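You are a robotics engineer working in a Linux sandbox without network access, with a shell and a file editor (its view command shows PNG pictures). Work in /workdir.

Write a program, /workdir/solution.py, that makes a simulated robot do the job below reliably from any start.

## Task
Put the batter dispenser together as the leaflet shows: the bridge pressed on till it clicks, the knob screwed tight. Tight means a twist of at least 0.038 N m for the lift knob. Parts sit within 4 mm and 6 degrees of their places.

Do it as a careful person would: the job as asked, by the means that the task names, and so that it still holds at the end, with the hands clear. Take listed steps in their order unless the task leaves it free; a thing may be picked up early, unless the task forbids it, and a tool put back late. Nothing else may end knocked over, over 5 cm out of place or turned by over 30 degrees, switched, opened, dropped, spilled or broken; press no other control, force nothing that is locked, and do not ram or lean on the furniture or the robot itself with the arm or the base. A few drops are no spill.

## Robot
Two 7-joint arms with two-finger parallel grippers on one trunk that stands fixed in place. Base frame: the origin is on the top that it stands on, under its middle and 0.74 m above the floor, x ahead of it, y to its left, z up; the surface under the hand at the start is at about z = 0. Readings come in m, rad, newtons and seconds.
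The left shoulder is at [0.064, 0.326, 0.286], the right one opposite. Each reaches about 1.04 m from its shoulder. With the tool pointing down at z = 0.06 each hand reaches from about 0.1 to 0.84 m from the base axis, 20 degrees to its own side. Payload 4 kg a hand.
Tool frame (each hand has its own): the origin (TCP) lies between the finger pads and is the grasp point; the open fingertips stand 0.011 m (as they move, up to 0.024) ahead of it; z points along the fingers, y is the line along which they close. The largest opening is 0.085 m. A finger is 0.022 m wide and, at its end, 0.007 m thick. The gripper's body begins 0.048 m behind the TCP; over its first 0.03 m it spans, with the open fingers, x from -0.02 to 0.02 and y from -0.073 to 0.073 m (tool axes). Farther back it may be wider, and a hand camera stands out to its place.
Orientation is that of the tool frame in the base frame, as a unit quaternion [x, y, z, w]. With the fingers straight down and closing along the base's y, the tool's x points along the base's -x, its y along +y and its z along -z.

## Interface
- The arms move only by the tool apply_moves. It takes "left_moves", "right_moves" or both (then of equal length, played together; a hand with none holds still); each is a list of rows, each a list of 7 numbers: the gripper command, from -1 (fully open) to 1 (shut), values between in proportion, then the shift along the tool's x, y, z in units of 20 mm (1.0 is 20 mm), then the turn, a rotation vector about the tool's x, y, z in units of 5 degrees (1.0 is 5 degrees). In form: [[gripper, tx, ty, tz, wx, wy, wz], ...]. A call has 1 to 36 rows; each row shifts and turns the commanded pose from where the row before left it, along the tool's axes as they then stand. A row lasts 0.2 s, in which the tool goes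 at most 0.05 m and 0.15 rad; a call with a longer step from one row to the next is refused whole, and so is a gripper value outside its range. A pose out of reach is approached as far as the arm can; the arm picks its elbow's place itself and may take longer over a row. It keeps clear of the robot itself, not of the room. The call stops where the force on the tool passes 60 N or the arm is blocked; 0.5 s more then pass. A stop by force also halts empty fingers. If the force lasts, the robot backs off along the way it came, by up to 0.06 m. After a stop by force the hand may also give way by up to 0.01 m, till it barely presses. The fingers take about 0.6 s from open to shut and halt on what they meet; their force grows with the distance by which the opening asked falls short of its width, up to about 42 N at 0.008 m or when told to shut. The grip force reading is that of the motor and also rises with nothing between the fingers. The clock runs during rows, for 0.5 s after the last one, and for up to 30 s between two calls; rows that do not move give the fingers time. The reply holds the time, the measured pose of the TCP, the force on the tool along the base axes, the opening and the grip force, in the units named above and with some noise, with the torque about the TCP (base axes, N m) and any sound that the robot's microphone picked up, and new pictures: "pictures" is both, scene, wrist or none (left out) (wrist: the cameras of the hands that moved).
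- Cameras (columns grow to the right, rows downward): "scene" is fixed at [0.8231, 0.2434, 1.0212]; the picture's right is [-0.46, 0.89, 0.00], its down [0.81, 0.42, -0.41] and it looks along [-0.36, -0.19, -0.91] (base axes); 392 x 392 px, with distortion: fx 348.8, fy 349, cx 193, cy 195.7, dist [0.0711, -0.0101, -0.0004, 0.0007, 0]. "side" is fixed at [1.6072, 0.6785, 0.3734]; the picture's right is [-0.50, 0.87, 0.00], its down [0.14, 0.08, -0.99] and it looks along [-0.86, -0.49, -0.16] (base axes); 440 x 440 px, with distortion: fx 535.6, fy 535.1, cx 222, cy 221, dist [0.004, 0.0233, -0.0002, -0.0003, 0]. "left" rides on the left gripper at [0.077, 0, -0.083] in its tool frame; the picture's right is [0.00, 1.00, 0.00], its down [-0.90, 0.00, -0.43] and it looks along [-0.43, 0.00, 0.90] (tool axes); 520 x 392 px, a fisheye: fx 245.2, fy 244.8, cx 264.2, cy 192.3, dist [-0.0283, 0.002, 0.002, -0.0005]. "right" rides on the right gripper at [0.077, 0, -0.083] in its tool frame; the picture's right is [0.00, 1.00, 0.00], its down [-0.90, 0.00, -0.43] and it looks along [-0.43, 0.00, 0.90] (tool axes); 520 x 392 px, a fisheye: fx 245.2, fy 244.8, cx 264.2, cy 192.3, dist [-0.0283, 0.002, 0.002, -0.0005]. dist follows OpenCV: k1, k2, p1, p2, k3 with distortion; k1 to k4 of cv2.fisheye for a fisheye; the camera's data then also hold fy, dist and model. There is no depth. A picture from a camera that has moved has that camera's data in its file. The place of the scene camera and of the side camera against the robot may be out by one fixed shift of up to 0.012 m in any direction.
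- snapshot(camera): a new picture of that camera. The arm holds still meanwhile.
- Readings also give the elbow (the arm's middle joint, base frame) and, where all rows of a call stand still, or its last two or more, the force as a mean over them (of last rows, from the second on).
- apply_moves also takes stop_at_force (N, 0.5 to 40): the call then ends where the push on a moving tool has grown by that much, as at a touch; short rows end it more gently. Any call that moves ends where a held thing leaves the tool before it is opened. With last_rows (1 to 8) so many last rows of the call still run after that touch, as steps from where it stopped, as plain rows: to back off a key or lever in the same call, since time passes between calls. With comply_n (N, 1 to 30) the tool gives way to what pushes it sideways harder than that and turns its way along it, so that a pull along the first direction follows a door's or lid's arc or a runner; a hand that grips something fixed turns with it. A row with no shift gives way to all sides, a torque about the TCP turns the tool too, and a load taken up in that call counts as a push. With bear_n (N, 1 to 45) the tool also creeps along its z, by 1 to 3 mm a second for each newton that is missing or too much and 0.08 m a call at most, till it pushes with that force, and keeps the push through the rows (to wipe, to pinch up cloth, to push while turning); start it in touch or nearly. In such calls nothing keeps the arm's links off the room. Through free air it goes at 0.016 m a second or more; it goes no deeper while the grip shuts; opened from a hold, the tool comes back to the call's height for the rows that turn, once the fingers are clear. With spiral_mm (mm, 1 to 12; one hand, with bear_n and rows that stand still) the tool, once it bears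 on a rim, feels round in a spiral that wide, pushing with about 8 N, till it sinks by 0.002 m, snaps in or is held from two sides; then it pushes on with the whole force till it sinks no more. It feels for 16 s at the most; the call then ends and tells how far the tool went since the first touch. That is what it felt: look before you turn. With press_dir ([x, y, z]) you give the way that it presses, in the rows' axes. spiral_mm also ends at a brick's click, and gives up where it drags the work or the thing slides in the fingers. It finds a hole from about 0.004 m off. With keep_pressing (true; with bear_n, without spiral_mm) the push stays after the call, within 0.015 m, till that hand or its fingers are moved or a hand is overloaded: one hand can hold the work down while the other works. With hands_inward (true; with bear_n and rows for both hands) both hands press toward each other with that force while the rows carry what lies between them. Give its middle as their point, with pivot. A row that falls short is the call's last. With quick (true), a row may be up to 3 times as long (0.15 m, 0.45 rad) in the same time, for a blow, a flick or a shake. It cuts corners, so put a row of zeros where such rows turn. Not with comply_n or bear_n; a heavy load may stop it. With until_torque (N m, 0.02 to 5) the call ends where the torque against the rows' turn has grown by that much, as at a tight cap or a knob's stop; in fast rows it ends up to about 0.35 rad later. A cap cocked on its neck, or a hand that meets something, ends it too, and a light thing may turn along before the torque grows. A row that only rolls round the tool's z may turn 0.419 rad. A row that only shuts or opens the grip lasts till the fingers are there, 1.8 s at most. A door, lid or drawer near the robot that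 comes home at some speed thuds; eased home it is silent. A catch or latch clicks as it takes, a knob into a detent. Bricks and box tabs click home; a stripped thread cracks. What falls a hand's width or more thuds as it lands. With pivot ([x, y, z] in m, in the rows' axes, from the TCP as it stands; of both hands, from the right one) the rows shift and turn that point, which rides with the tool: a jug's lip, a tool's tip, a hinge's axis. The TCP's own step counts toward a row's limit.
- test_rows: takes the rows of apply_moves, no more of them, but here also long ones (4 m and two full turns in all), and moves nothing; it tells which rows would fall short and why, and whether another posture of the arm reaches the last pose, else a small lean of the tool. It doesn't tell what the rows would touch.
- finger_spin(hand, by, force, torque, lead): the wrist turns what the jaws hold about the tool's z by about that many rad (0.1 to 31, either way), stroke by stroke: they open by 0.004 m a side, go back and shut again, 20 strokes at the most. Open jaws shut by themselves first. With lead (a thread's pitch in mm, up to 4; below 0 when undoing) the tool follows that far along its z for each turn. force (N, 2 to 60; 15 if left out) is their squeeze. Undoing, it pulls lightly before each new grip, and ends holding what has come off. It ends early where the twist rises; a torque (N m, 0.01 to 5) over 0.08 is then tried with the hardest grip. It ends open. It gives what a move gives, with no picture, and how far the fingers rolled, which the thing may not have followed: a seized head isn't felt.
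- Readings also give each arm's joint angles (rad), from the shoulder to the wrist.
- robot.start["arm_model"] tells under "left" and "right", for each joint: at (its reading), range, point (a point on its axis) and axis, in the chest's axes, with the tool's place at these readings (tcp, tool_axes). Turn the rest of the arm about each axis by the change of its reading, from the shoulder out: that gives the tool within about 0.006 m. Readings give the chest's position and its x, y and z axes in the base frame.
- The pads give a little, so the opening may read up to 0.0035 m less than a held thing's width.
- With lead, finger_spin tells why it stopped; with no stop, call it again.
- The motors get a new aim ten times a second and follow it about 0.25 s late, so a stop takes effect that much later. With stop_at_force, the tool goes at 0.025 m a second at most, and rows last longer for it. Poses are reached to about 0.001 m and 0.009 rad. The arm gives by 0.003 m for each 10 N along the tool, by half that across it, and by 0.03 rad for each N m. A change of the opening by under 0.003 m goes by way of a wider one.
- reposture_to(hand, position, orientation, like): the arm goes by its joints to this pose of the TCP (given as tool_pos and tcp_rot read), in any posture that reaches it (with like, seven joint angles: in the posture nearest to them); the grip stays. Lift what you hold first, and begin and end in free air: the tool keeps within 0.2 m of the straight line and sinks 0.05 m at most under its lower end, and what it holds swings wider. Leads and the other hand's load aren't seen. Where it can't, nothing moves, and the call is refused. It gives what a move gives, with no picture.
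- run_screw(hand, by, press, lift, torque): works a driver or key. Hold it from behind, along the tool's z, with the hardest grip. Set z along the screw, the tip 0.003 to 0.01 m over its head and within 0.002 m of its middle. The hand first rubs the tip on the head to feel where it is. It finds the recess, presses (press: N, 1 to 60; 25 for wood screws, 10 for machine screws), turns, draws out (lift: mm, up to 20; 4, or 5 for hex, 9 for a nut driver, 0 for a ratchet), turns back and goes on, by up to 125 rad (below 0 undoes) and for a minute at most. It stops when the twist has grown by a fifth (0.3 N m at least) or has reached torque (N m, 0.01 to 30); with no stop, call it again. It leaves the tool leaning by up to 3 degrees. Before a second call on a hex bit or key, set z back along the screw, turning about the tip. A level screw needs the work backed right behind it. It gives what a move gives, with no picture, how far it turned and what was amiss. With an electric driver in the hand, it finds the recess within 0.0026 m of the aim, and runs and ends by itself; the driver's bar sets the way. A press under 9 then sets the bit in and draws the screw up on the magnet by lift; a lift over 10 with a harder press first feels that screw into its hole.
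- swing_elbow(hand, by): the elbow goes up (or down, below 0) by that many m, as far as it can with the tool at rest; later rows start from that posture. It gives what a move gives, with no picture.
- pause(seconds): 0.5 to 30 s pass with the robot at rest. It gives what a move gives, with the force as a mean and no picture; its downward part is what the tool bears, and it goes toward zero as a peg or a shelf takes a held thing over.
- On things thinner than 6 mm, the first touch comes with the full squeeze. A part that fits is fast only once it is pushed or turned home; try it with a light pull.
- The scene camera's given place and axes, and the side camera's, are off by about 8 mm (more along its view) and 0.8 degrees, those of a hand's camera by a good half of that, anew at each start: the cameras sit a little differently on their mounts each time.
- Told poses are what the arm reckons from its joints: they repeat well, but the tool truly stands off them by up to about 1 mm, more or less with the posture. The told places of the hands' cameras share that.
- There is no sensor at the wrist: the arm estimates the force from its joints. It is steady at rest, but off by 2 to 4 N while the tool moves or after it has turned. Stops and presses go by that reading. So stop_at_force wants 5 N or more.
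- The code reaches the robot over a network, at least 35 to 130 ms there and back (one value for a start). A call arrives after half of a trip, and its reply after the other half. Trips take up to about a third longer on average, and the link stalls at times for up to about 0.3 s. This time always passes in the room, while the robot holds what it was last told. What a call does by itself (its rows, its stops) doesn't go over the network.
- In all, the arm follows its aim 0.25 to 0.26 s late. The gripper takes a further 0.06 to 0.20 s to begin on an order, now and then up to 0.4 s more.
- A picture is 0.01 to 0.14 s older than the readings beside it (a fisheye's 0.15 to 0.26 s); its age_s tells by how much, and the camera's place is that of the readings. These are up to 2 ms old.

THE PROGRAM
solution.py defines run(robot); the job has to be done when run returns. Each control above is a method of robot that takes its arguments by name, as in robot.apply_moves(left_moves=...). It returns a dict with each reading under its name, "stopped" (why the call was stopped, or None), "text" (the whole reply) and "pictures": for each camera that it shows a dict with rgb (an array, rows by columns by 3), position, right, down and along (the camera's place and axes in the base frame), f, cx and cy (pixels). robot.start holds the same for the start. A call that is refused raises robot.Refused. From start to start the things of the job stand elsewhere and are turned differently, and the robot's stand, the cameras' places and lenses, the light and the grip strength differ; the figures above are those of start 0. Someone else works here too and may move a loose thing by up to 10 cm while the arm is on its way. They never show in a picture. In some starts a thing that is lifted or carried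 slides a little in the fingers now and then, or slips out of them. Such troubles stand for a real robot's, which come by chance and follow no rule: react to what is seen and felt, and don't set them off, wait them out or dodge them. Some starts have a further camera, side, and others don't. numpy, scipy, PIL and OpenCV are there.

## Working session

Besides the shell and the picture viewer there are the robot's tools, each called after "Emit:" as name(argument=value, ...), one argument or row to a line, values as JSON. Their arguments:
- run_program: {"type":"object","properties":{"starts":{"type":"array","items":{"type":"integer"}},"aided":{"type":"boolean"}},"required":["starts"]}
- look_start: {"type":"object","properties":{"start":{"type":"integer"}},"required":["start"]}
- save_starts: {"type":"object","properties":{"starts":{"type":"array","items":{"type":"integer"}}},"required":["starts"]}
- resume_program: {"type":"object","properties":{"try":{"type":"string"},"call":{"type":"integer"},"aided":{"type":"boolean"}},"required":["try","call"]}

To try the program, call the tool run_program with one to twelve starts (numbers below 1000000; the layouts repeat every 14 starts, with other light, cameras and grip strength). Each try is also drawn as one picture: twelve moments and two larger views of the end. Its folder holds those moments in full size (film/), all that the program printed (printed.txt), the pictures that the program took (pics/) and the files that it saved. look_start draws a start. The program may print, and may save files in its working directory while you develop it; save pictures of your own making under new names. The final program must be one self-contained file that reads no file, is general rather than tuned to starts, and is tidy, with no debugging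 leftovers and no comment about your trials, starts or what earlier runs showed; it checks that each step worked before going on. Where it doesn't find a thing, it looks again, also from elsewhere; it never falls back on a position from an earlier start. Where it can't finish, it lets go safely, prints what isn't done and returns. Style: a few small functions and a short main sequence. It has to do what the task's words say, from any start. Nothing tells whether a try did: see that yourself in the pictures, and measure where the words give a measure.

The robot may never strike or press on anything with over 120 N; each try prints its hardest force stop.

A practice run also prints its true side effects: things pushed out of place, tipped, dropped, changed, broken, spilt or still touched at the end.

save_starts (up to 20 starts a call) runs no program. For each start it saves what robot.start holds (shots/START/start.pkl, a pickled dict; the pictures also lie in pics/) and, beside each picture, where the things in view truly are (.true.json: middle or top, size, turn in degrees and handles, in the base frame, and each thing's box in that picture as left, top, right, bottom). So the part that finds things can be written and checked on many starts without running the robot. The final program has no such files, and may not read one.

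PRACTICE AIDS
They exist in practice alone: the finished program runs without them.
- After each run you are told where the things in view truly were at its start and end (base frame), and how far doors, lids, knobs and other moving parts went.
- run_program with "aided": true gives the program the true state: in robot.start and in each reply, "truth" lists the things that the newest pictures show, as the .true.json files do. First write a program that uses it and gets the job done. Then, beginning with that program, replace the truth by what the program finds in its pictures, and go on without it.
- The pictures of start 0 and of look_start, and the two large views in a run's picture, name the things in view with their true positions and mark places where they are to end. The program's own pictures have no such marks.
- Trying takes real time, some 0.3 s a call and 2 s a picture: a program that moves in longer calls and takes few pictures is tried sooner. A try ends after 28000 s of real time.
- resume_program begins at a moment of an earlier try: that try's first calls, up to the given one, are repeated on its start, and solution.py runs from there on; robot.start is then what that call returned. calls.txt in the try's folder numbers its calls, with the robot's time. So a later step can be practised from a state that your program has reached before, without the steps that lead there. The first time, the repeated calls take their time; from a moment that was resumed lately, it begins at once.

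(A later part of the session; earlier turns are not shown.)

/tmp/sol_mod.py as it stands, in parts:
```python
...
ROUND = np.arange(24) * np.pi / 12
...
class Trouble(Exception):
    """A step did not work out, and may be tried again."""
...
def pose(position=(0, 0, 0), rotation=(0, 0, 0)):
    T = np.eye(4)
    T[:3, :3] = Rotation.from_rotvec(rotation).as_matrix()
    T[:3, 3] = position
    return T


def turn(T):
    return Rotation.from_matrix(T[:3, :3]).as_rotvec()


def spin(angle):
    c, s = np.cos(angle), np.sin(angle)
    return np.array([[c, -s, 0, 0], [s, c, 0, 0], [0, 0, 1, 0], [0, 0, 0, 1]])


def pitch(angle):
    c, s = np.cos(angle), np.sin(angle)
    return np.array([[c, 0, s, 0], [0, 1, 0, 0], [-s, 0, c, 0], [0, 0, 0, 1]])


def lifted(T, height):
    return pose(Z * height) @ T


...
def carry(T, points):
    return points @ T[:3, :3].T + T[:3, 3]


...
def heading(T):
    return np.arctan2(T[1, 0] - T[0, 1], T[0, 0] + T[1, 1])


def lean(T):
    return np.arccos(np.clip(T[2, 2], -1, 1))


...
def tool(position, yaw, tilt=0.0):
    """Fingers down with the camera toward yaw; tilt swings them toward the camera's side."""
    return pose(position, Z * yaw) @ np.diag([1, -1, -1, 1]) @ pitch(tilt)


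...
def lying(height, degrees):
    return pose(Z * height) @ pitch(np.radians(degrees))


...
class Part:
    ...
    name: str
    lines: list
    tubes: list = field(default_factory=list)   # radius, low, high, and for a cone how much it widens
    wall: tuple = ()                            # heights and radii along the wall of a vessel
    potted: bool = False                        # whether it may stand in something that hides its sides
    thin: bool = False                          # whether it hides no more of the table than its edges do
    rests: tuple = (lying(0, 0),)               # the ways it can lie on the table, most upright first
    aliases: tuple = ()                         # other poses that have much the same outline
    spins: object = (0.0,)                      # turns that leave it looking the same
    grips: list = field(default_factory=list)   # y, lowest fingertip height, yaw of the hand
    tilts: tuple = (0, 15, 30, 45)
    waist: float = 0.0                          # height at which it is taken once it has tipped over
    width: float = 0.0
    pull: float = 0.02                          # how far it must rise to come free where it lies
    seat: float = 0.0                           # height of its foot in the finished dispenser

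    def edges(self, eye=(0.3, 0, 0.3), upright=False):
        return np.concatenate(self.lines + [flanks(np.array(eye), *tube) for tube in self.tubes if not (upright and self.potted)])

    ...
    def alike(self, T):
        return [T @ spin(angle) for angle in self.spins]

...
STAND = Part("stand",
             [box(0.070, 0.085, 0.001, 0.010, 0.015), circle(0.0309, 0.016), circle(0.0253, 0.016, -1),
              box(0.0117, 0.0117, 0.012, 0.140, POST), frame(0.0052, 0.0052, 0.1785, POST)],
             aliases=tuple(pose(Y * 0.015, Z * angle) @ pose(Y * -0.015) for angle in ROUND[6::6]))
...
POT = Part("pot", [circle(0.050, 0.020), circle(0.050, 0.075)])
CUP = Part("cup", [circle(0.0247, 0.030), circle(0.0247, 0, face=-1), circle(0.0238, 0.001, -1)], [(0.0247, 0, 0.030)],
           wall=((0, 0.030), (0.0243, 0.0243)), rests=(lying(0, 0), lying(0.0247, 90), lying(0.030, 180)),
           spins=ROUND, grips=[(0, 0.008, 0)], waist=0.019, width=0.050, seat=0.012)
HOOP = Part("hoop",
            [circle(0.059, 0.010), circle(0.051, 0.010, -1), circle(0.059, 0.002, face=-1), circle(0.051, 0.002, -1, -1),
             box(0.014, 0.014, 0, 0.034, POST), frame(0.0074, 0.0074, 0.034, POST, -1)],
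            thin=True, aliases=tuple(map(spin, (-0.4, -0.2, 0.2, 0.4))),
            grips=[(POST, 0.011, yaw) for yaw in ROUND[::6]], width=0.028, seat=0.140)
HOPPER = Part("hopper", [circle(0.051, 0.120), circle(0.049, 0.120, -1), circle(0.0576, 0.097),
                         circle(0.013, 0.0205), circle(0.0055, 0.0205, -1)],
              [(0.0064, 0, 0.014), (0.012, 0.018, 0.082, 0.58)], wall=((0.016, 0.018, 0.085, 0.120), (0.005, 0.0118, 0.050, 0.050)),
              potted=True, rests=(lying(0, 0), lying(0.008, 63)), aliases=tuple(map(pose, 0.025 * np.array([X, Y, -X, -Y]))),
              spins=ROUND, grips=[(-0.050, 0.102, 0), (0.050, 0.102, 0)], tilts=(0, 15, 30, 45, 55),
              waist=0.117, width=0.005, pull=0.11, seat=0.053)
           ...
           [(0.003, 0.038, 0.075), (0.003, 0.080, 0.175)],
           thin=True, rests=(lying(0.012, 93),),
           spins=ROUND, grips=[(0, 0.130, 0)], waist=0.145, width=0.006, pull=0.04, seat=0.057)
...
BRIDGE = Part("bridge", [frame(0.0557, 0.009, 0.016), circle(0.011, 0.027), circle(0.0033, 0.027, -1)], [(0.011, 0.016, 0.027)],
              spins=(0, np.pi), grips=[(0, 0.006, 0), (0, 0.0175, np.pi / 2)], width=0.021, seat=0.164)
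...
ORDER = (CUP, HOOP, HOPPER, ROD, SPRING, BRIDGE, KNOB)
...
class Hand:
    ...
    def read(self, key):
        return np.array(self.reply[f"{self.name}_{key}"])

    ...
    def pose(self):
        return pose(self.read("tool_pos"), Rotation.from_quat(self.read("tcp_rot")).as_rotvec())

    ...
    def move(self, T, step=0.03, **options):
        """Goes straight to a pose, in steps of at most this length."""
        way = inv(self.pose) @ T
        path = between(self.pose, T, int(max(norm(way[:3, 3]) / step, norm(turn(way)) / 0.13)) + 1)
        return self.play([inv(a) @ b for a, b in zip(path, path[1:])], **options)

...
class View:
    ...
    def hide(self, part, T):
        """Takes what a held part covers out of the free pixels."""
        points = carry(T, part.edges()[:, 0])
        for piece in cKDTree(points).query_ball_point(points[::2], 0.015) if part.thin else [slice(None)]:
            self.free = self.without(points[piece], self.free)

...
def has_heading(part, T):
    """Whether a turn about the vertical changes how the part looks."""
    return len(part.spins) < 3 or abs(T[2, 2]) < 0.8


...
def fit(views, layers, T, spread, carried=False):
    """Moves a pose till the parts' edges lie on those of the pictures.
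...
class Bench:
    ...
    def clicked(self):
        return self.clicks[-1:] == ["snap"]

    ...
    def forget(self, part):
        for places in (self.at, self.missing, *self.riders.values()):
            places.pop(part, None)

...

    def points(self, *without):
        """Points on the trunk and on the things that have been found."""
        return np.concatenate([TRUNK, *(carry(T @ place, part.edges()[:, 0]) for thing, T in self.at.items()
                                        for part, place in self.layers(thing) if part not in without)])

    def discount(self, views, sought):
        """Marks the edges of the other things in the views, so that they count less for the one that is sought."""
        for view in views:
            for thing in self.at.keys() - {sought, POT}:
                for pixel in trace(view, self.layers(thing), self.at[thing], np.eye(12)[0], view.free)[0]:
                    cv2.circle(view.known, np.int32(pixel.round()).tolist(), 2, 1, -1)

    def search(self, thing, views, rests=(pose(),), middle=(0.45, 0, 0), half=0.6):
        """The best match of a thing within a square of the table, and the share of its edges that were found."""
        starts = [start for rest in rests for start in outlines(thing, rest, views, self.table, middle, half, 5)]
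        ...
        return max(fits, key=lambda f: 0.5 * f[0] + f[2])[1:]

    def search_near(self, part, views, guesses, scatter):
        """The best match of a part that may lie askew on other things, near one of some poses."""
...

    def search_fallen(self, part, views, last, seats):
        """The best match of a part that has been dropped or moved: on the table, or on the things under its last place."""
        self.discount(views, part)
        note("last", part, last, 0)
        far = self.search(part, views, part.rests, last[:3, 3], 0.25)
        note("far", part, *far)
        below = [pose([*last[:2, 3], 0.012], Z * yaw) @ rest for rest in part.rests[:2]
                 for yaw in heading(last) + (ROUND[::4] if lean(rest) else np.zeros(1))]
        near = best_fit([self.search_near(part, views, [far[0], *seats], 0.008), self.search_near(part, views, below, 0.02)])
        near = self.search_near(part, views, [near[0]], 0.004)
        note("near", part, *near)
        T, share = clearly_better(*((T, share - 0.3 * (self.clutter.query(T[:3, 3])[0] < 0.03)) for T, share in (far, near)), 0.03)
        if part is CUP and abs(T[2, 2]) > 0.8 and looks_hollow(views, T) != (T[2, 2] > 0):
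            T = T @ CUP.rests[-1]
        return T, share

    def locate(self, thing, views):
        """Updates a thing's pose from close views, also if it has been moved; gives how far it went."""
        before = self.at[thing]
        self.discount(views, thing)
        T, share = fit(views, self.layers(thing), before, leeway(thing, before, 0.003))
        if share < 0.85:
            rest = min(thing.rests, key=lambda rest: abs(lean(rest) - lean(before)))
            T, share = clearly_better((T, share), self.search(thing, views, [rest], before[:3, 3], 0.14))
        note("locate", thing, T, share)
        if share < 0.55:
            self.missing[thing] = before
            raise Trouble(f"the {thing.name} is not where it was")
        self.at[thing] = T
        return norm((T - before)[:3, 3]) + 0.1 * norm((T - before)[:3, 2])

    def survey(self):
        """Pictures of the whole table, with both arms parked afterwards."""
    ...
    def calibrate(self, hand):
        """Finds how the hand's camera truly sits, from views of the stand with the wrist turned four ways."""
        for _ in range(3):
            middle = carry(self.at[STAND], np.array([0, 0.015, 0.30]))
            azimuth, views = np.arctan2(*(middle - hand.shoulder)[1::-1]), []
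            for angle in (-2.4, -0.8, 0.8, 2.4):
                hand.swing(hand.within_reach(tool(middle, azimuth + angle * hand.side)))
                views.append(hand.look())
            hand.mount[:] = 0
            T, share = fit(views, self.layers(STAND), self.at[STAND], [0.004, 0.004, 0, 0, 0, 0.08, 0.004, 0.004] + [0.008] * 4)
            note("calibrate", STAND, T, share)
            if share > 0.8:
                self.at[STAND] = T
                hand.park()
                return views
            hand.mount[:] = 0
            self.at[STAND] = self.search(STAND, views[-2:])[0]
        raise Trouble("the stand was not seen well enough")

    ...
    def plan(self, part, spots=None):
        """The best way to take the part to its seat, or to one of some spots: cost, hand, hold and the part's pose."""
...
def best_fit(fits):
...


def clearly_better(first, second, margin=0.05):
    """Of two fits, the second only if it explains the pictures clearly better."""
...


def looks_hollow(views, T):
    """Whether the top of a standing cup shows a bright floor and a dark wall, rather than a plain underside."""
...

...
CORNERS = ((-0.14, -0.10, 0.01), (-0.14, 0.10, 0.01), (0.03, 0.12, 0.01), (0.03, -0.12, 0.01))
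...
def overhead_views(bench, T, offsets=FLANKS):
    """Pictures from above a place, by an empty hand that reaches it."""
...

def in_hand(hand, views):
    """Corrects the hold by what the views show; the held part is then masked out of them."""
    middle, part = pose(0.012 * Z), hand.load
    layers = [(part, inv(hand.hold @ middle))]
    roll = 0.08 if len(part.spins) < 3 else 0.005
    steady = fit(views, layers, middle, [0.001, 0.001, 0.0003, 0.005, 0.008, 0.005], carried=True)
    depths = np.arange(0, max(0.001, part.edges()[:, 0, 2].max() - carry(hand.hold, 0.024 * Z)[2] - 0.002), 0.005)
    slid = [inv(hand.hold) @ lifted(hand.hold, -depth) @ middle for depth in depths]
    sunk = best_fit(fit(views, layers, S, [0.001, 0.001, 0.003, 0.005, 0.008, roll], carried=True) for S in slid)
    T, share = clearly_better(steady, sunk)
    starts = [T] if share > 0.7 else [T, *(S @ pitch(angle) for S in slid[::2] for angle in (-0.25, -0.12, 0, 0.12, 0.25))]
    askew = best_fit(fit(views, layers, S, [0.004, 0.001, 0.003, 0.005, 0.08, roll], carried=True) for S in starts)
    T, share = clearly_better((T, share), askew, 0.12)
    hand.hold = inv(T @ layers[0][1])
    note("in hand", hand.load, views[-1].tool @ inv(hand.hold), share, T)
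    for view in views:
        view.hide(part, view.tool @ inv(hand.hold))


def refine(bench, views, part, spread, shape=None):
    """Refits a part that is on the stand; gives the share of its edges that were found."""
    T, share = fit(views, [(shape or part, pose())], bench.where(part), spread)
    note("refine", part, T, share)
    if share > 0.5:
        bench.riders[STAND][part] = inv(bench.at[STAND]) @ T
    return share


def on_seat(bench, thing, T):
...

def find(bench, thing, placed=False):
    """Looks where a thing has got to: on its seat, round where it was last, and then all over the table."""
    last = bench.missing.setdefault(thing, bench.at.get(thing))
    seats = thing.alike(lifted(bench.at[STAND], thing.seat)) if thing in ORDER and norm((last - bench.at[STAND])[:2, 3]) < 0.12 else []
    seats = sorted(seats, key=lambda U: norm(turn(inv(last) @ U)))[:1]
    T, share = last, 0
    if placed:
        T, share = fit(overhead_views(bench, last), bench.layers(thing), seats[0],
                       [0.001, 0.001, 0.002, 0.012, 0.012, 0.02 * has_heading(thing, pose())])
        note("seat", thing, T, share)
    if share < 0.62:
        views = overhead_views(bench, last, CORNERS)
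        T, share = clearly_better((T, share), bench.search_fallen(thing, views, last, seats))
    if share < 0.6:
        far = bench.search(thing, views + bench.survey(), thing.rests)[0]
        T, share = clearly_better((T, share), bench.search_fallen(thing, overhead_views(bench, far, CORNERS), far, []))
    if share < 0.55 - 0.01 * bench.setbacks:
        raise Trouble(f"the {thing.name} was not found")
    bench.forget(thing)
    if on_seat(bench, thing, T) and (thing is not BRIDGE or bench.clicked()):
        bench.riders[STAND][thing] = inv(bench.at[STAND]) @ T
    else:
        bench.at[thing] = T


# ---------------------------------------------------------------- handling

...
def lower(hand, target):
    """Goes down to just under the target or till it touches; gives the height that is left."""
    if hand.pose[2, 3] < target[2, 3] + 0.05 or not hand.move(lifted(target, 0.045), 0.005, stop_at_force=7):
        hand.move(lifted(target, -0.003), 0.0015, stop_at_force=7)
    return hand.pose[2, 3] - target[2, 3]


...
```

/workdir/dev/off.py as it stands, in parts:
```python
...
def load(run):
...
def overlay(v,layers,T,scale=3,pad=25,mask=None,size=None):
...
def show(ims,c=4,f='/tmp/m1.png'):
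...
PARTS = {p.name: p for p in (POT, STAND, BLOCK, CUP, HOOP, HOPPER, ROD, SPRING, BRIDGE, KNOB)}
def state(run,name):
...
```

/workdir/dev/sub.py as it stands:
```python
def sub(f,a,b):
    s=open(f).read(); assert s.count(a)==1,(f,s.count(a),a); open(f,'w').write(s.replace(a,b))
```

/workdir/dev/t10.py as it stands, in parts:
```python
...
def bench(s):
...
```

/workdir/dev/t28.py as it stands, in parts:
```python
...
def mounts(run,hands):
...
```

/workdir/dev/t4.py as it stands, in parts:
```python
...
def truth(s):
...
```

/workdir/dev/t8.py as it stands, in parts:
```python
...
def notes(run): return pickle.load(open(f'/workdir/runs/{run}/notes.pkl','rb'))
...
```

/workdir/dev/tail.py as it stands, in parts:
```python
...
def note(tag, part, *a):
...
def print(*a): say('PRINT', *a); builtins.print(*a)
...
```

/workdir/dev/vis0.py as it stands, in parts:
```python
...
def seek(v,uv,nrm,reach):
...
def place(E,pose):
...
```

View /tmp/m1.png

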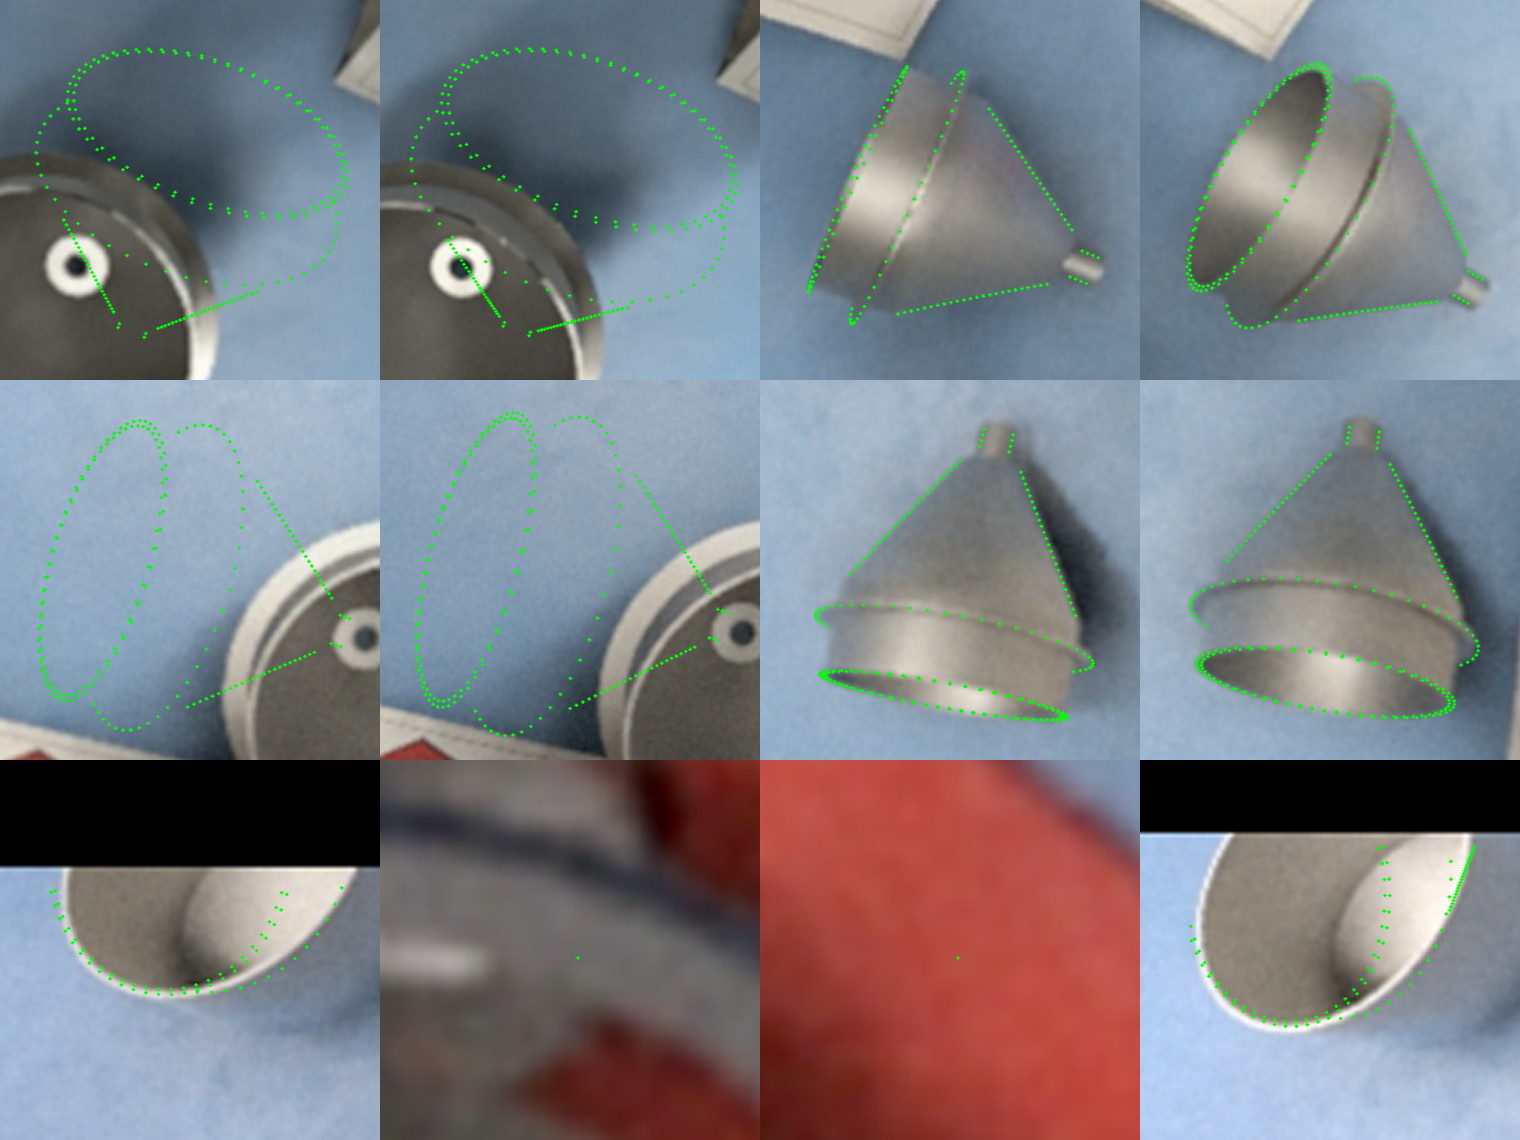

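```bash
cd /workdir/dev; cat > t53.py <<'E'
"""in-hand candidates vs truth"""
from off import *
from t28 import mounts
import sol_mod
CEN=dict(cup=(0,0,.015),hoop=(0,.0175,.017),hopper=(0,0,.06),rod=(0,0,.088),spring=(0,0,.0185),bridge=(0,0,.0135),knob=(0,0,.014))
def e(P,W,t): 
    d=1e3*(carry(W,np.array(CEN[P.name]))-t['centre']); return '(%4.1f %4.1f t%2.0f)'%(norm(d[:2]),d[2],np.degrees(lean(W)))
for run in sys.argv[1:]:
    hands,V=load(run); mounts(run,hands); N=pickle.load(open(f'/workdir/runs/{run}/notes.pkl','rb'))
    for tag,name,i,a in N:
        if tag!='in hand': continue
        P=PARTS[name]; vs=V[i-1:i+1]; h=vs[0].hand; h.load=P
        if V[i-1].tag!=V[i].tag or V[i-1].hand is not V[i].hand: continue
        t=vs[-1].truth[name]
        if t['tilt']>60: continue
        h.hold=inv(a[0])@vs[-1].tool@a[2]@pose(-.012*Z)
        got=[]; sol_mod.note=lambda *k:got.append(k); t0=time.time(); in_hand(h,vs); W=got[0][2]
        if t['tilt']>1 or norm((W-a[0])[:3,3])>0.001 or a[1]<0.72: print(run[4:],i,name,'true tilt',t['tilt'],'old %.2f'%a[1],e(P,a[0],t),'new %.2f'%got[0][3],e(P,W,t),'%.1fs'%(time.time()-t0))
E
python - <<'E'
s=open('p3.py').read()
a=s.index('def in_hand('); b=s.index('def refine(')
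s=s[:a]+'''def in_hand(hand, views):
    """Corrects the hold by what the views show, and masks the held part out of them; gives how far it had slid."""
    middle, part = pose(0.012 * Z), hand.load
    layers = [(part, inv(hand.hold @ middle))]
    roll = 0.08 if len(part.spins) < 3 else 0.005
    depths = np.arange(0, max(0.001, part.edges()[:, 0, 2].max() - carry(hand.hold, 0.024 * Z)[2] - 0.002), 0.005)
    sunk = [inv(hand.hold) @ lifted(hand.hold, -depth) @ middle for depth in depths]
    swung = [T @ pitch(angle) for T in sunk[::2] for angle in (-0.25, -0.12, 0, 0.12, 0.25)]
    sagged = [T @ pose(rotation=X * angle) for T in swung for angle in (-0.5, -0.25, 0.25, 0.5) if part is HOPPER]
    T, share = middle, -1
    for starts, spread, margin in (([middle], [0.001, 0.001, 0.0003, 0.005, 0.008, 0.005], 0),
                                   (sunk, [0.001, 0.001, 0.003, 0.005, 0.008, roll], 0.05),
                                   (swung, [0.004, 0.001, 0.003, 0.005, 0.08, roll], 0.12),
                                   (sagged, [0.004, 0.003, 0.005, 0.12, 0.08, 0.08], 0.12)):
        if starts and share + margin < 1:
            T, share = clearly_better((T, share), best_fit(fit(views, layers, U, spread, True) for U in starts), margin)
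    hand.hold = inv(T @ layers[0][1])
    note("in hand", hand.load, views[-1].tool @ inv(hand.hold), share, T)
    if share < 0.4:
        raise Trouble(f"the {part.name} hangs askew")
    for view in views:
        view.hide(part, view.tool @ inv(hand.hold))
    return norm((T - middle)[:3, 3]) + 0.1 * norm(turn(T))


'''+s[b:]
open('p3.py','w').write(s)
E
(python t53.py $(cd ../runs; ls -d 033*) > /tmp/a.txt 2>&1 &  python t53.py $(cd ../runs; ls -d 034*) > /tmp/b.txt 2>&1; wait); cat /tmp/a.txt /tmp/b.txt
```

```text
start44 39 hoop true tilt 2 old 0.65 ( 1.5  1.7 t 0) new 0.67 ( 1.5  1.6 t 0) 1.3s
start44 51 rod true tilt 14 old 0.46 (18.0 34.6 t 1) new 0.77 ( 3.7  4.8 t14) 2.5s
start44 53 rod true tilt 7 old 0.65 ( 8.5 -3.2 t 0) new 0.71 ( 7.1  6.5 t 1) 3.0s
start46 49 bridge true tilt 0 old 0.65 ( 0.7 -2.8 t 0) new 0.65 ( 0.7 -2.8 t 0) 1.2s
start50 43 spring true tilt 1 old 0.88 ( 2.0 -1.0 t 0) new 1.00 ( 6.1 -9.8 t 4) 0.2s
start51 37 rod true tilt 0 old 0.79 ( 1.7  0.6 t 1) new 0.81 ( 4.0 -9.8 t 0) 2.5s
start52 19 cup true tilt 1 old 0.72 ( 1.6 -0.5 t 1) new 0.69 ( 1.9 -0.4 t 1) 1.2s
start52 43 spring true tilt 0 old 0.98 ( 0.3  0.2 t 0) new 0.97 ( 1.8 -2.2 t 0) 0.1s
start53 29 hoop true tilt 2 old 0.84 ( 1.4 -1.3 t 0) new 0.83 ( 1.4 -1.3 t 0) 1.8s
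start53 39 hopper true tilt 2 old 0.94 ( 0.6  1.0 t 1) new 0.84 ( 1.5 -1.1 t 1) 1.5s
start53 51 spring true tilt 0 old 0.97 ( 3.3 -3.0 t 0) new 0.94 ( 1.9 -0.6 t 0) 0.1s
start55 67 spring true tilt 0 old 0.97 ( 2.4 -2.8 t 0) new 0.88 ( 1.4 -0.8 t 0) 0.1s
start56 31 cup true tilt 2 old 0.94 ( 1.6 -0.3 t 1) new 0.88 ( 1.2 -1.3 t 0) 0.4s
start56 49 hopper true tilt 5 old 0.88 ( 2.0  0.4 t 5) new 0.88 ( 2.0  0.6 t 5) 0.7s
start58 55 knob true tilt 1 old 0.79 ( 0.6  0.8 t 0) new 0.76 ( 1.2 -0.7 t 0) 0.3s
start62 43 spring true tilt 0 old 0.93 ( 1.2 -0.7 t 0) new 0.93 ( 1.9 -2.5 t 0) 0.1s
start67 25 hoop true tilt 4 old 0.73 ( 2.5 -2.7 t 1) new 0.74 ( 2.5 -2.7 t 1) 2.0s
start67 27 hoop true tilt 8 old 0.73 ( 4.7 -4.1 t 1) new 0.74 ( 4.6 -4.1 t 1) 1.3s
start67 37 hopper true tilt 2 old 0.81 ( 1.3 -3.6 t 1) new 0.80 ( 1.4 -1.6 t 1) 1.9s
start67 49 spring true tilt 1 old 0.97 ( 3.2 -3.1 t 1) new 0.97 ( 2.2 -8.8 t14) 0.3s
start69 41 hopper true tilt 27 old 0.17 (35.5 30.7 t 0) new 0.86 ( 0.8  1.9 t28) 4.6s
start72 31 hopper true tilt 2 old 0.97 ( 1.0  0.9 t 1) new 0.96 ( 1.0  0.8 t 1) 0.1s
start72 43 spring true tilt 0 old 0.94 ( 3.4 -5.7 t 0) new 0.94 ( 2.5 -3.4 t 0) 0.1s
start74 43 spring true tilt 0 old 0.87 ( 2.9 -2.7 t 1) new 0.89 ( 0.8 -9.7 t20) 0.2s
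```

```bash
cd /workdir/dev; cat > t54.py <<'E'
from off import *
from t28 import mounts
import sol_mod
ims=[]
run='034_start67'
hands,V=load(run); mounts(run,hands); N=pickle.load(open(f'/workdir/runs/{run}/notes.pkl','rb'))
for tag,name,i,a in N:
    if tag!='in hand' or name!='hoop': continue
    P=HOOP; vs=V[i-1:i+1]; h=vs[0].hand; h.load=P; t=vs[-1].truth[name]
    hold=inv(a[0])@vs[-1].tool@a[2]@pose(-.012*Z); middle=pose(.012*Z); layers=[(P,inv(hold@middle))]
    print(i,t,[v.truth[name]['tilt'] for v in vs]); R=[]
    for ang in (-.2,-.1,0,.1,.2):
      for dz in (0,.005):
        T,s=fit(vs,layers,middle@pose(dz*Z)@pitch(ang),[0.002,0.001,0.003,0.005,0.06,0.03],True); W=vs[-1].tool@T@layers[0][1]
        R.append((s,T)); print('  %.2f'%s,(1e3*(carry(W,np.array([0,.0175,.017]))-t['centre'])).round(1),np.degrees(turn(T)).round(1),(1e3*(T-middle)[:3,3]).round(1))
    T=max(R,key=lambda r:r[0])[1]
    ims+=[overlay(v,layers,v.tool@T,size=480,pad=12) for v in vs]
show(ims,3)
E
python t54.py
```

```text
25 {'name': 'hoop bracket', 'centre': [0.563, 0.126, 0.222], 'size': [0.118, 0.153, 0.034], 'yaw': -3.0, 'tilt': 4, 'foot_top_z': [0.2, 0.245]} [4, 4]
  0.81 [-0.7 -0.7 -0.8] [ 0.  -6.3  0.6] [ 2.8  0.3 -0.7]
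  0.81 [-0.7 -0.6 -0.9] [ 0.  -6.2  0.6] [ 2.7  0.4 -0.6]
  0.80 [-0.7 -0.6 -0.9] [ 0.  -6.2  0.5] [ 2.7  0.4 -0.6]
  0.80 [-0.7 -0.5 -0.9] [-0.  -6.1  0.5] [ 2.6  0.4 -0.4]
  0.81 [-0.7 -0.6 -0.9] [-0.  -6.2  0.5] [ 2.6  0.4 -0.5]
  0.80 [-0.7 -0.5 -0.9] [-0.  -6.   0.5] [ 2.5  0.4 -0.3]
  0.81 [-0.7 -0.5 -0.9] [-0.1 -6.1  0.5] [ 2.5  0.4 -0.4]
  0.79 [-0.7 -0.3 -1. ] [-0.1 -5.7  0.4] [2.3 0.5 0.1]
  0.80 [-0.7 -0.4 -0.9] [-0.1 -5.9  0.5] [ 2.4  0.4 -0.2]
  0.78 [-0.7 -0.2 -1. ] [-0.  -5.5  0.4] [2.1 0.5 0.3]
27 {'name': 'hoop bracket', 'centre': [0.565, 0.126, 0.225], 'size': [0.118, 0.153, 0.034], 'yaw': -3.0, 'tilt': 8, 'foot_top_z': [0.198, 0.252]} [8, 8]
  0.77 [-0.3  0.9 -2.1] [-0.  -7.2 -0. ] [ 3.8 -0.4 -3.8]
  0.78 [-0.3  1.4 -2.4] [-0.1 -6.3 -0.1] [ 3.  -0.2 -2.5]
  0.78 [-0.3  1.4 -2.3] [-0.  -6.4 -0.1] [ 3.1 -0.2 -2.8]
  0.77 [-0.3  1.9 -2.8] [-0.  -5.4 -0.2] [ 2.2 -0.2 -1.3]
  0.78 [-0.3  1.5 -2.4] [-0.  -6.2 -0.1] [ 2.9 -0.2 -2.5]
  0.77 [-0.3  2.1 -2.9] [ 0.  -5.  -0.2] [ 1.9 -0.1 -0.8]
  0.77 [-0.3  1.8 -2.7] [-0.  -5.6 -0.1] [ 2.3 -0.2 -1.5]
  0.73 [-0.2  3.9 -3.7] [ 0.1 -1.7 -0.4] [-1.   0.2  3.5]
  0.77 [-0.2  2.4 -3. ] [-0.  -4.5 -0.2] [ 1.4 -0.1 -0.1]
  0.70 [-0.3  5.1 -4.3] [ 0.1  0.3 -0.5] [-2.6  0.4  6.3]
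31 {'name': 'hoop bracket', 'centre': [0.564, 0.127, 0.228], 'size': [0.118, 0.153, 0.034], 'yaw': -3.0, 'tilt': 1, 'foot_top_z': [0.21, 0.246]} [1, 1]
  0.88 [-1.2  1.4 -1.8] [-0.1 -0.1  0.2] [-0.8  0.4  1.6]
  0.87 [-1.1  1.4 -1.9] [-0.2  0.   0.1] [-0.8  0.4  1.7]
  0.88 [-1.2  1.5 -1.9] [-0.1  0.1  0.1] [-0.9  0.4  1.8]
  0.89 [-1.2  1.7 -2.1] [-0.1  0.4  0.1] [-1.3  0.5  2.3]
  0.89 [-1.2  1.7 -2. ] [-0.1  0.4  0.1] [-1.2  0.5  2.2]
  0.89 [-1.2  1.8 -2.2] [-0.1  0.7  0.1] [-1.6  0.5  2.7]
  0.89 [-1.2  1.7 -2.1] [-0.1  0.5  0.1] [-1.4  0.5  2.3]
  0.90 [-1.2  1.9 -2.3] [-0.1  0.9  0.1] [-1.7  0.5  2.9]
  0.89 [-1.2  1.7 -2.3] [-0.1  0.7  0.1] [-1.5  0.5  2.7]
  0.89 [-1.2  1.9 -2.4] [-0.1  1.   0.1] [-1.8  0.5  3.1]
```

View /tmp/m1.png

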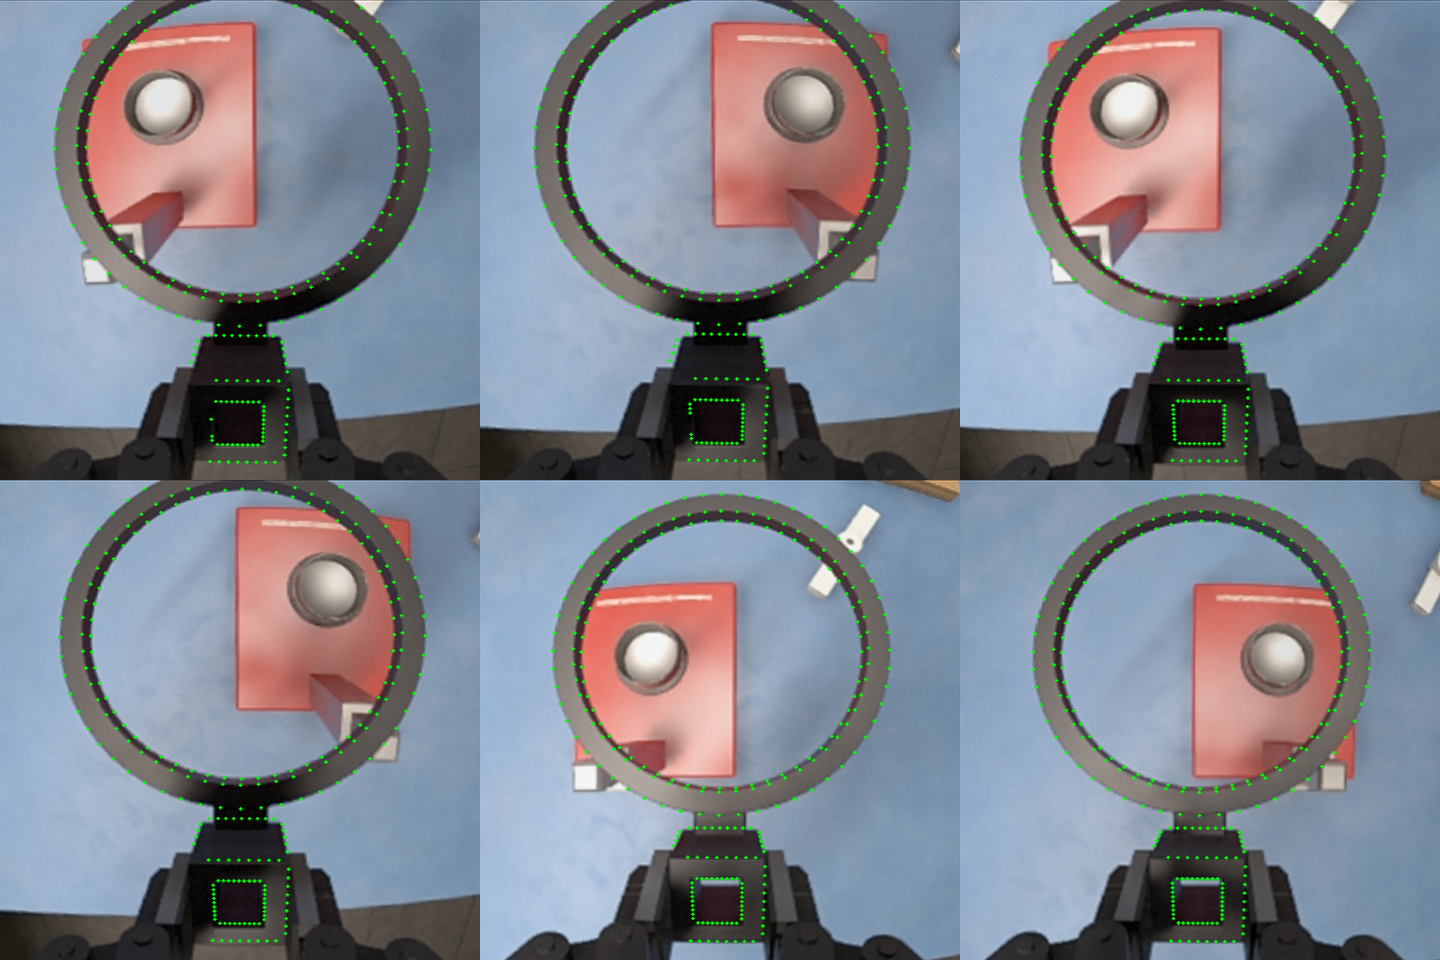

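```bash
cd /workdir/dev; python - <<'E'
s=open('p3.py').read()
a=s.index('def in_hand('); b=s.index('def refine(')
s=s[:a]+'''def in_hand(hand, views):
    """Corrects the hold by what the views show, and masks the held part out of them; gives how far it had slid."""
    middle, part = pose(0.012 * Z), hand.load
    layers = [(part, inv(hand.hold @ middle))]

    def better(found, starts, spread, margin):
        return clearly_better(found, best_fit(fit(views, layers, T, spread, True) for T in starts), margin)

    roll, sag = 0.08 if len(part.spins) < 3 else 0.005, 0.06 if part is HOOP else 0.008
    depths = np.arange(0, max(0.001, part.edges()[:, 0, 2].max() - carry(hand.hold, 0.024 * Z)[2] - 0.002), 0.005)
    sunk = [inv(hand.hold) @ lifted(hand.hold, -depth) @ middle for depth in depths]
    found = fit(views, layers, middle, [0.001, 0.001, 0.0003, 0.005, 0.008, 0.005], True)
    found = better(found, sunk, [0.001, 0.001, 0.003, 0.005, sag, roll], 0.05)
    swung = [T @ pitch(angle) for T in sunk[::2] for angle in (-0.25, -0.12, 0, 0.12, 0.25) if found[1] < 0.65]
    found = better(found, [found[0], *swung], [0.004, 0.001, 0.003, 0.005, 0.08, roll], 0.12)
    if part is HOPPER and found[1] < 0.65:
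        tipped = [T @ pose(rotation=X * angle) for T in swung for angle in (-0.5, -0.25, 0.25, 0.5)]
        found = better(found, tipped, [0.004, 0.003, 0.005, 0.12, 0.08, 0.08], 0.12)
    T, share = found
    hand.hold = inv(T @ layers[0][1])
    note("in hand", hand.load, views[-1].tool @ inv(hand.hold), share, T)
    if share < 0.4:
        raise Trouble(f"the {part.name} hangs askew")
    for view in views:
        view.hide(part, view.tool @ inv(hand.hold))
    return norm((T - middle)[:3, 3]) + 0.1 * norm(turn(T))


'''+s[b:]
open('p3.py','w').write(s)
E
sed -i "s/if t\['tilt'\]>1 or/if name=='hoop' or t['tilt']>1 or/" t53.py
(python t53.py $(cd ../runs; ls -d 033*) > /tmp/a.txt 2>&1 &  python t53.py $(cd ../runs; ls -d 034*) > /tmp/b.txt 2>&1; wait); cat /tmp/a.txt /tmp/b.txt
```

```text
start43 25 hoop true tilt 0 old 0.76 ( 2.0  0.8 t 0) new 0.74 ( 2.2  0.6 t 0) 0.5s
start44 39 hoop true tilt 2 old 0.65 ( 1.5  1.7 t 0) new 0.62 ( 0.8  2.9 t 0) 1.2s
start44 51 rod true tilt 14 old 0.46 (18.0 34.6 t 1) new 0.77 ( 3.7  4.8 t14) 3.0s
start44 53 rod true tilt 7 old 0.65 ( 8.5 -3.2 t 0) new 0.71 ( 7.1  6.5 t 1) 0.8s
start46 25 hoop true tilt 0 old 0.91 ( 1.5 -1.1 t 0) new 0.90 ( 1.4 -1.1 t 0) 0.6s
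start46 49 bridge true tilt 0 old 0.65 ( 0.7 -2.8 t 0) new 0.65 ( 0.7 -2.8 t 0) 0.7s
start49 25 hoop true tilt 0 old 0.84 ( 1.9 -0.5 t 0) new 0.83 ( 1.9 -0.5 t 0) 0.6s
start50 25 hoop true tilt 0 old 0.88 ( 1.5 -0.7 t 0) new 0.87 ( 1.5 -0.7 t 0) 0.6s
start51 25 hoop true tilt 0 old 0.90 ( 2.0 -0.5 t 0) new 0.90 ( 1.9 -0.5 t 0) 0.7s
start51 37 rod true tilt 0 old 0.79 ( 1.7  0.6 t 1) new 0.81 ( 4.0 -9.8 t 0) 0.7s
start52 19 cup true tilt 1 old 0.72 ( 1.6 -0.5 t 1) new 0.69 ( 1.9 -0.4 t 1) 0.3s
start52 25 hoop true tilt 0 old 0.90 ( 0.6 -1.4 t 1) new 0.91 ( 0.6 -1.4 t 1) 0.5s
start52 43 spring true tilt 0 old 0.98 ( 0.3  0.2 t 0) new 0.97 ( 1.8 -2.2 t 0) 0.2s
start53 27 hoop true tilt 0 old 0.84 ( 0.2 -1.1 t 1) new 0.85 ( 0.6 -1.0 t 2) 0.6s
start53 29 hoop true tilt 2 old 0.84 ( 1.4 -1.3 t 0) new 0.83 ( 1.4 -1.3 t 0) 0.7s
start53 33 hoop true tilt 0 old 0.88 ( 0.7  0.1 t 0) new 0.87 ( 0.7  0.0 t 0) 0.6s
start53 39 hopper true tilt 2 old 0.94 ( 0.6  1.0 t 1) new 0.84 ( 1.5 -1.1 t 1) 0.3s
start53 51 spring true tilt 0 old 0.97 ( 3.3 -3.0 t 0) new 0.94 ( 1.9 -0.6 t 0) 0.1s
start54 25 hoop true tilt 0 old 0.73 ( 1.2 -0.2 t 0) new 0.73 ( 1.2 -0.3 t 0) 0.6s
start55 31 hoop true tilt 0 old 0.79 ( 1.4 -0.8 t 1) new 0.79 ( 1.5 -0.8 t 1) 0.7s
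start55 33 hoop true tilt 1 old 0.83 ( 1.3 -0.8 t 1) new 0.82 ( 1.3 -0.8 t 1) 0.6s
start55 37 hoop true tilt 0 old 0.78 ( 1.8 -1.4 t 1) new 0.77 ( 1.8 -1.4 t 1) 0.3s
start55 39 hoop true tilt 1 old 0.79 ( 1.9 -0.7 t 1) new 0.78 ( 1.9 -0.7 t 1) 0.3s
start55 43 hoop true tilt 1 old 0.85 ( 1.6 -0.7 t 1) new 0.86 ( 1.6 -0.7 t 1) 0.3s
start55 45 hoop true tilt 1 old 0.85 ( 1.2 -0.5 t 0) new 0.86 ( 1.2 -0.5 t 0) 0.3s
start55 49 hoop true tilt 0 old 0.88 ( 1.2  0.2 t 0) new 0.88 ( 1.2  0.2 t 0) 0.2s
start55 67 spring true tilt 0 old 0.97 ( 2.4 -2.8 t 0) new 0.88 ( 1.4 -0.8 t 0) 0.1s
start56 31 cup true tilt 2 old 0.94 ( 1.6 -0.3 t 1) new 0.88 ( 1.2 -1.3 t 0) 0.5s
start56 37 hoop true tilt 0 old 0.92 ( 1.2 -0.5 t 0) new 0.93 ( 1.3 -0.5 t 0) 0.8s
start56 49 hopper true tilt 5 old 0.88 ( 2.0  0.4 t 5) new 0.90 ( 2.0  0.6 t 5) 0.6s
start58 25 hoop true tilt 0 old 0.74 ( 0.8 -0.8 t 0) new 0.74 ( 0.8 -0.8 t 0) 0.3s
start58 55 knob true tilt 1 old 0.79 ( 0.6  0.8 t 0) new 0.76 ( 1.2 -0.7 t 0) 0.2s
start59 25 hoop true tilt 1 old 0.92 ( 1.2 -1.0 t 1) new 0.93 ( 1.2 -1.0 t 1) 0.8s
start61 25 hoop true tilt 0 old 0.87 ( 0.7 -1.5 t 1) new 0.85 ( 0.9 -1.3 t 1) 0.4s
start62 25 hoop true tilt 0 old 0.75 ( 2.1 -1.0 t 1) new 0.78 ( 2.1 -0.9 t 1) 0.5s
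start62 43 spring true tilt 0 old 0.93 ( 1.2 -0.7 t 0) new 0.93 ( 1.9 -2.5 t 0) 0.2s
start67 25 hoop true tilt 4 old 0.73 ( 2.5 -2.7 t 1) new 0.80 ( 0.8 -0.9 t 6) 0.5s
start67 27 hoop true tilt 8 old 0.73 ( 4.7 -4.1 t 1) new 0.77 ( 2.0 -2.7 t 6) 0.5s
start67 31 hoop true tilt 1 old 0.91 ( 1.7 -1.3 t 0) new 0.90 ( 1.7 -1.4 t 0) 0.7s
start67 37 hopper true tilt 2 old 0.81 ( 1.3 -3.6 t 1) new 0.92 ( 1.6 -1.4 t 2) 0.3s
start67 49 spring true tilt 1 old 0.97 ( 3.2 -3.1 t 1) new 0.72 ( 2.5 -1.8 t 0) 0.2s
start68 27 hoop true tilt 0 old 0.83 ( 0.7 -0.5 t 0) new 0.83 ( 0.7 -0.4 t 0) 0.5s
start69 31 hoop true tilt 0 old 0.80 ( 1.5 -1.8 t 2) new 0.79 ( 1.5 -1.8 t 2) 0.6s
start69 35 hoop true tilt 0 old 0.81 ( 0.6 -1.6 t 2) new 0.80 ( 0.6 -1.6 t 2) 0.6s
start69 41 hopper true tilt 27 old 0.17 (35.5 30.7 t 0) new 0.86 ( 0.8  1.9 t28) 4.5s
start72 25 hoop true tilt 0 old 0.76 ( 2.1 -0.5 t 0) new 0.72 ( 2.1 -0.6 t 0) 0.5s
start72 31 hopper true tilt 2 old 0.97 ( 1.0  0.9 t 1) new 0.96 ( 1.0  0.8 t 1) 0.4s
start72 43 spring true tilt 0 old 0.94 ( 3.4 -5.7 t 0) new 0.94 ( 2.5 -3.4 t 0) 0.2s
start74 25 hoop true tilt 0 old 0.89 ( 1.8 -0.3 t 0) new 0.88 ( 1.8 -0.2 t 0) 0.5s
start74 43 spring true tilt 0 old 0.87 ( 2.9 -2.7 t 1) new 0.89 ( 1.0 -0.0 t 4) 0.1s
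```

```bash
cd /workdir/dev; python - <<'E'
from sub import sub
s=open('p3.py').read()
a=s.index('    def search_fallen('); b=s.index('    def locate(')
s=s[:a]+'''    def search_askew(self, part, views):
        """The best match of a part that has fallen onto its seat and leans or lies there."""
        seat, pivot = lifted(self.at[STAND], part.seat), pose(Z * part.pivot)
        starts = [lifted(seat @ pivot, 0.03 * np.sin(angle)) @ spin(yaw) @ pitch(angle) for angle in part.leans for yaw in ROUND[::2]]
        T, _ = best_fit(fit(views, [(part, inv(pivot))], T, [0.006, 0.006, 0.008, 0.15, 0.15, 0.15]) for T in starts)
        return self.search_near(part, views, [T @ inv(pivot)], 0.003)

    def doubt(self, part, T):
        """How much less a match counts because something else may look like the part there."""
        like_pot = part is HOPPER and lean(T) < 0.7 and T[2, 3] < 0.03
        return 0.15 * like_pot + 0.3 * (self.clutter.query(T[:3, 3])[0] < 0.03)

    def search_fallen(self, part, views, last, seats):
        """The best match of a part that has been dropped or moved: on the table, or on the things under its last place."""
        self.discount(views, part)
        note("last", part, last, 0)
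        far = self.search(part, views, part.rests, last[:3, 3], 0.25)
        note("far", part, *far)
        below = [pose([*last[:2, 3], 0.012], Z * yaw) @ rest for rest in part.rests[:2]
                 for yaw in heading(last) + (ROUND[::4] if lean(rest) else np.zeros(1))]
        near = best_fit([self.search_near(part, views, [far[0], *seats], 0.008), self.search_near(part, views, below, 0.02)])
        near = self.search_near(part, views, [near[0]], 0.004)
        if seats and part.leans:
            near = clearly_better(near, self.search_askew(part, views))
        note("near", part, *near)
        T, share = clearly_better(*((T, share - self.doubt(part, T)) for T, share in (far, near)), 0.03)
        if part is CUP and abs(T[2, 2]) > 0.8 and looks_hollow(views, T) != (T[2, 2] > 0):
            T = T @ CUP.rests[-1]
        return T, share

'''+s[b:]
a=s.index('def find('); b=s.index('# ---------------------------------------------------------------- handling')
s=s[:a]+'''def seek(bench, thing, last):
    """Looks closely round a place for a thing, and again from over the match if that lies far out."""
    for _ in range(2):
        views = overhead_views(bench, last, CORNERS)
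        T, share = bench.search_fallen(thing, views, last, bench.seats(thing, last))
        if share < 0.5 or norm((T - last)[:2, 3]) < 0.12:
            break
        last = T
    return T, share


def find(bench, thing, placed=False):
    """Looks where a thing has got to: on its seat, round where it was last, and then all over the table."""
    last = bench.missing.setdefault(thing, bench.at.get(thing))
    T, share = last, 0
    if placed:
        T, share = fit(overhead_views(bench, last), bench.layers(thing), bench.seats(thing, last)[0],
                       [0.001, 0.001, 0.002, 0.012, 0.012, 0.02 * has_heading(thing, pose())])
        note("seat", thing, T, share)
    if share < 0.62:
        T, share = clearly_better((T, share), seek(bench, thing, last))
    if share < 0.6:
        T, share = clearly_better((T, share), seek(bench, thing, bench.search(thing, bench.survey(), thing.rests)[0]))
    if share < 0.55 - 0.01 * bench.setbacks:
        raise Trouble(f"the {thing.name} was not found")
    bench.forget(thing)
    if on_seat(bench, thing, T) and (thing is not BRIDGE or bench.clicked()):
        bench.riders[STAND][thing] = inv(bench.at[STAND]) @ T
    else:
        bench.at[thing] = T


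'''+s[b:]
open('p3.py','w').write(s)
sub('p3.py','''    def points(self, *without):''','''    def seats(self, thing, T):
        """The thing's pose when mounted, turned as at T; none if T is far from there."""
        seat = lifted(self.at[STAND], thing.seat)
        near = thing in ORDER and norm((T - seat)[:2, 3]) < 0.15
        return sorted(thing.alike(seat), key=lambda U: norm(turn(inv(T) @ U)))[:near]

    def points(self, *without):''')
sub('p3.py','''    for _ in range(3):
        goal = bench.seat(hand, part, hand.hold)[1]
''','''    for attempt in range(3):
        goal = bench.seat(hand, part, hand.hold)[1]
''')
sub('p3.py','''        in_hand(hand, views)
        if bench.locate(STAND, views) < 0.02:
''','''        slid = in_hand(hand, views) > 0.012 and not attempt
        if bench.locate(STAND, views) < 0.02 and not slid:
''')
sub('p3.py','''    if hand.pose[2, 3] < target[2, 3] + 0.05 or not hand.move(lifted(target, 0.045), 0.005, stop_at_force=7):
        hand.move(lifted(target, -0.003), 0.0015, stop_at_force=7)
''','''    if hand.pose[2, 3] < target[2, 3] + 0.05 or not hand.move(lifted(target, 0.045), 0.005, stop_at_force=7):
        hand.move(lifted(target, -0.003), 0.0015, stop_at_force=13 if hand.load is HOOP else 7)
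''')
sub('p1.py',"    spins: object = (0.0,) ","    leans: tuple = ()                           # angles at which it may catch when it falls onto its seat\n    pivot: float = 0.0                          # height of the point that it then tips about\n    spins: object = (0.0,) ")
sub('p1.py',"              spins=ROUND, grips=[(-0.050","              leans=(0.35, 0.7, 1.05, 1.4, 1.75, 2.1), pivot=0.09,\n              spins=ROUND, grips=[(-0.050")
sub('p1.py',"thin=True, rests=(lying(0.012, 93),),","thin=True, rests=(lying(0.012, 93),), leans=(0.2, 0.4, 0.6),")
E
cat > t55.py <<'E'
from off import *
from t28 import mounts
import sol_mod
for run,js in (('034_start69',(45,80,57)),('034_start56',(45,)),('027_start33',(45,))):
  N=pickle.load(open(f'/workdir/runs/{run}/notes.pkl','rb'))
  hands,V=load(run); mounts(run,hands)
  for j in js:
    b=state(run,'hopper'); b.at[POT]=pose(b.at[HOPPER][:3,3]*[1,1,0]); b.forget(HOPPER)
    last=[n for n in N if n[0]=='last' and n[2]==j]; vs=V[j-3:j+1]; t=vs[-1].truth['hopper']
    last=last[0][3][0] if last else pose(t['centre'])
    t0=time.time(); T,s=b.search_fallen(HOPPER,vs,last,b.seats(HOPPER,last))
    print(run,j,'%.2f'%s,(1e3*(carry(T,Z*.06)-t['centre'])).round(),'lean %.0f/%s'%(np.degrees(lean(T)),t['tilt']),'%.0fs'%(time.time()-t0))
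    if s>.6 and lean(T)>1:
        b.at[HOPPER]=T
        for h in b.hands: h.reply={h.name+'_joint angles':np.zeros(7)}
        c=b.plan(HOPPER); print(c[0],c[1].name,np.degrees(np.arccos(-(c[3]@c[2])[2,2])),np.degrees(np.arccos(-(c[2])[2,2])))
E
python t55.py
```

```text
Traceback (most recent call last):
  File "/workdir/dev/t55.py", line 11, in <module>
    t0=time.time(); T,s=b.search_fallen(HOPPER,vs,last,b.seats(HOPPER,last))
                                                       ~~~~~~~^^^^^^^^^^^^^
  File "/tmp/sol_mod.py", line 678, in seats
    return sorted(thing.alike(seat), key=lambda U: norm(turn(inv(T) @ U)))[:near]
           ~~~~~~~~~~~~~~~~~~~~~~~~~~~~~~~~~~~~~~~~~~~~~~~~~~~~~~~~~~~~~~~^^^^^^^
TypeError: slice indices must be integers or None or have an __index__ method
```

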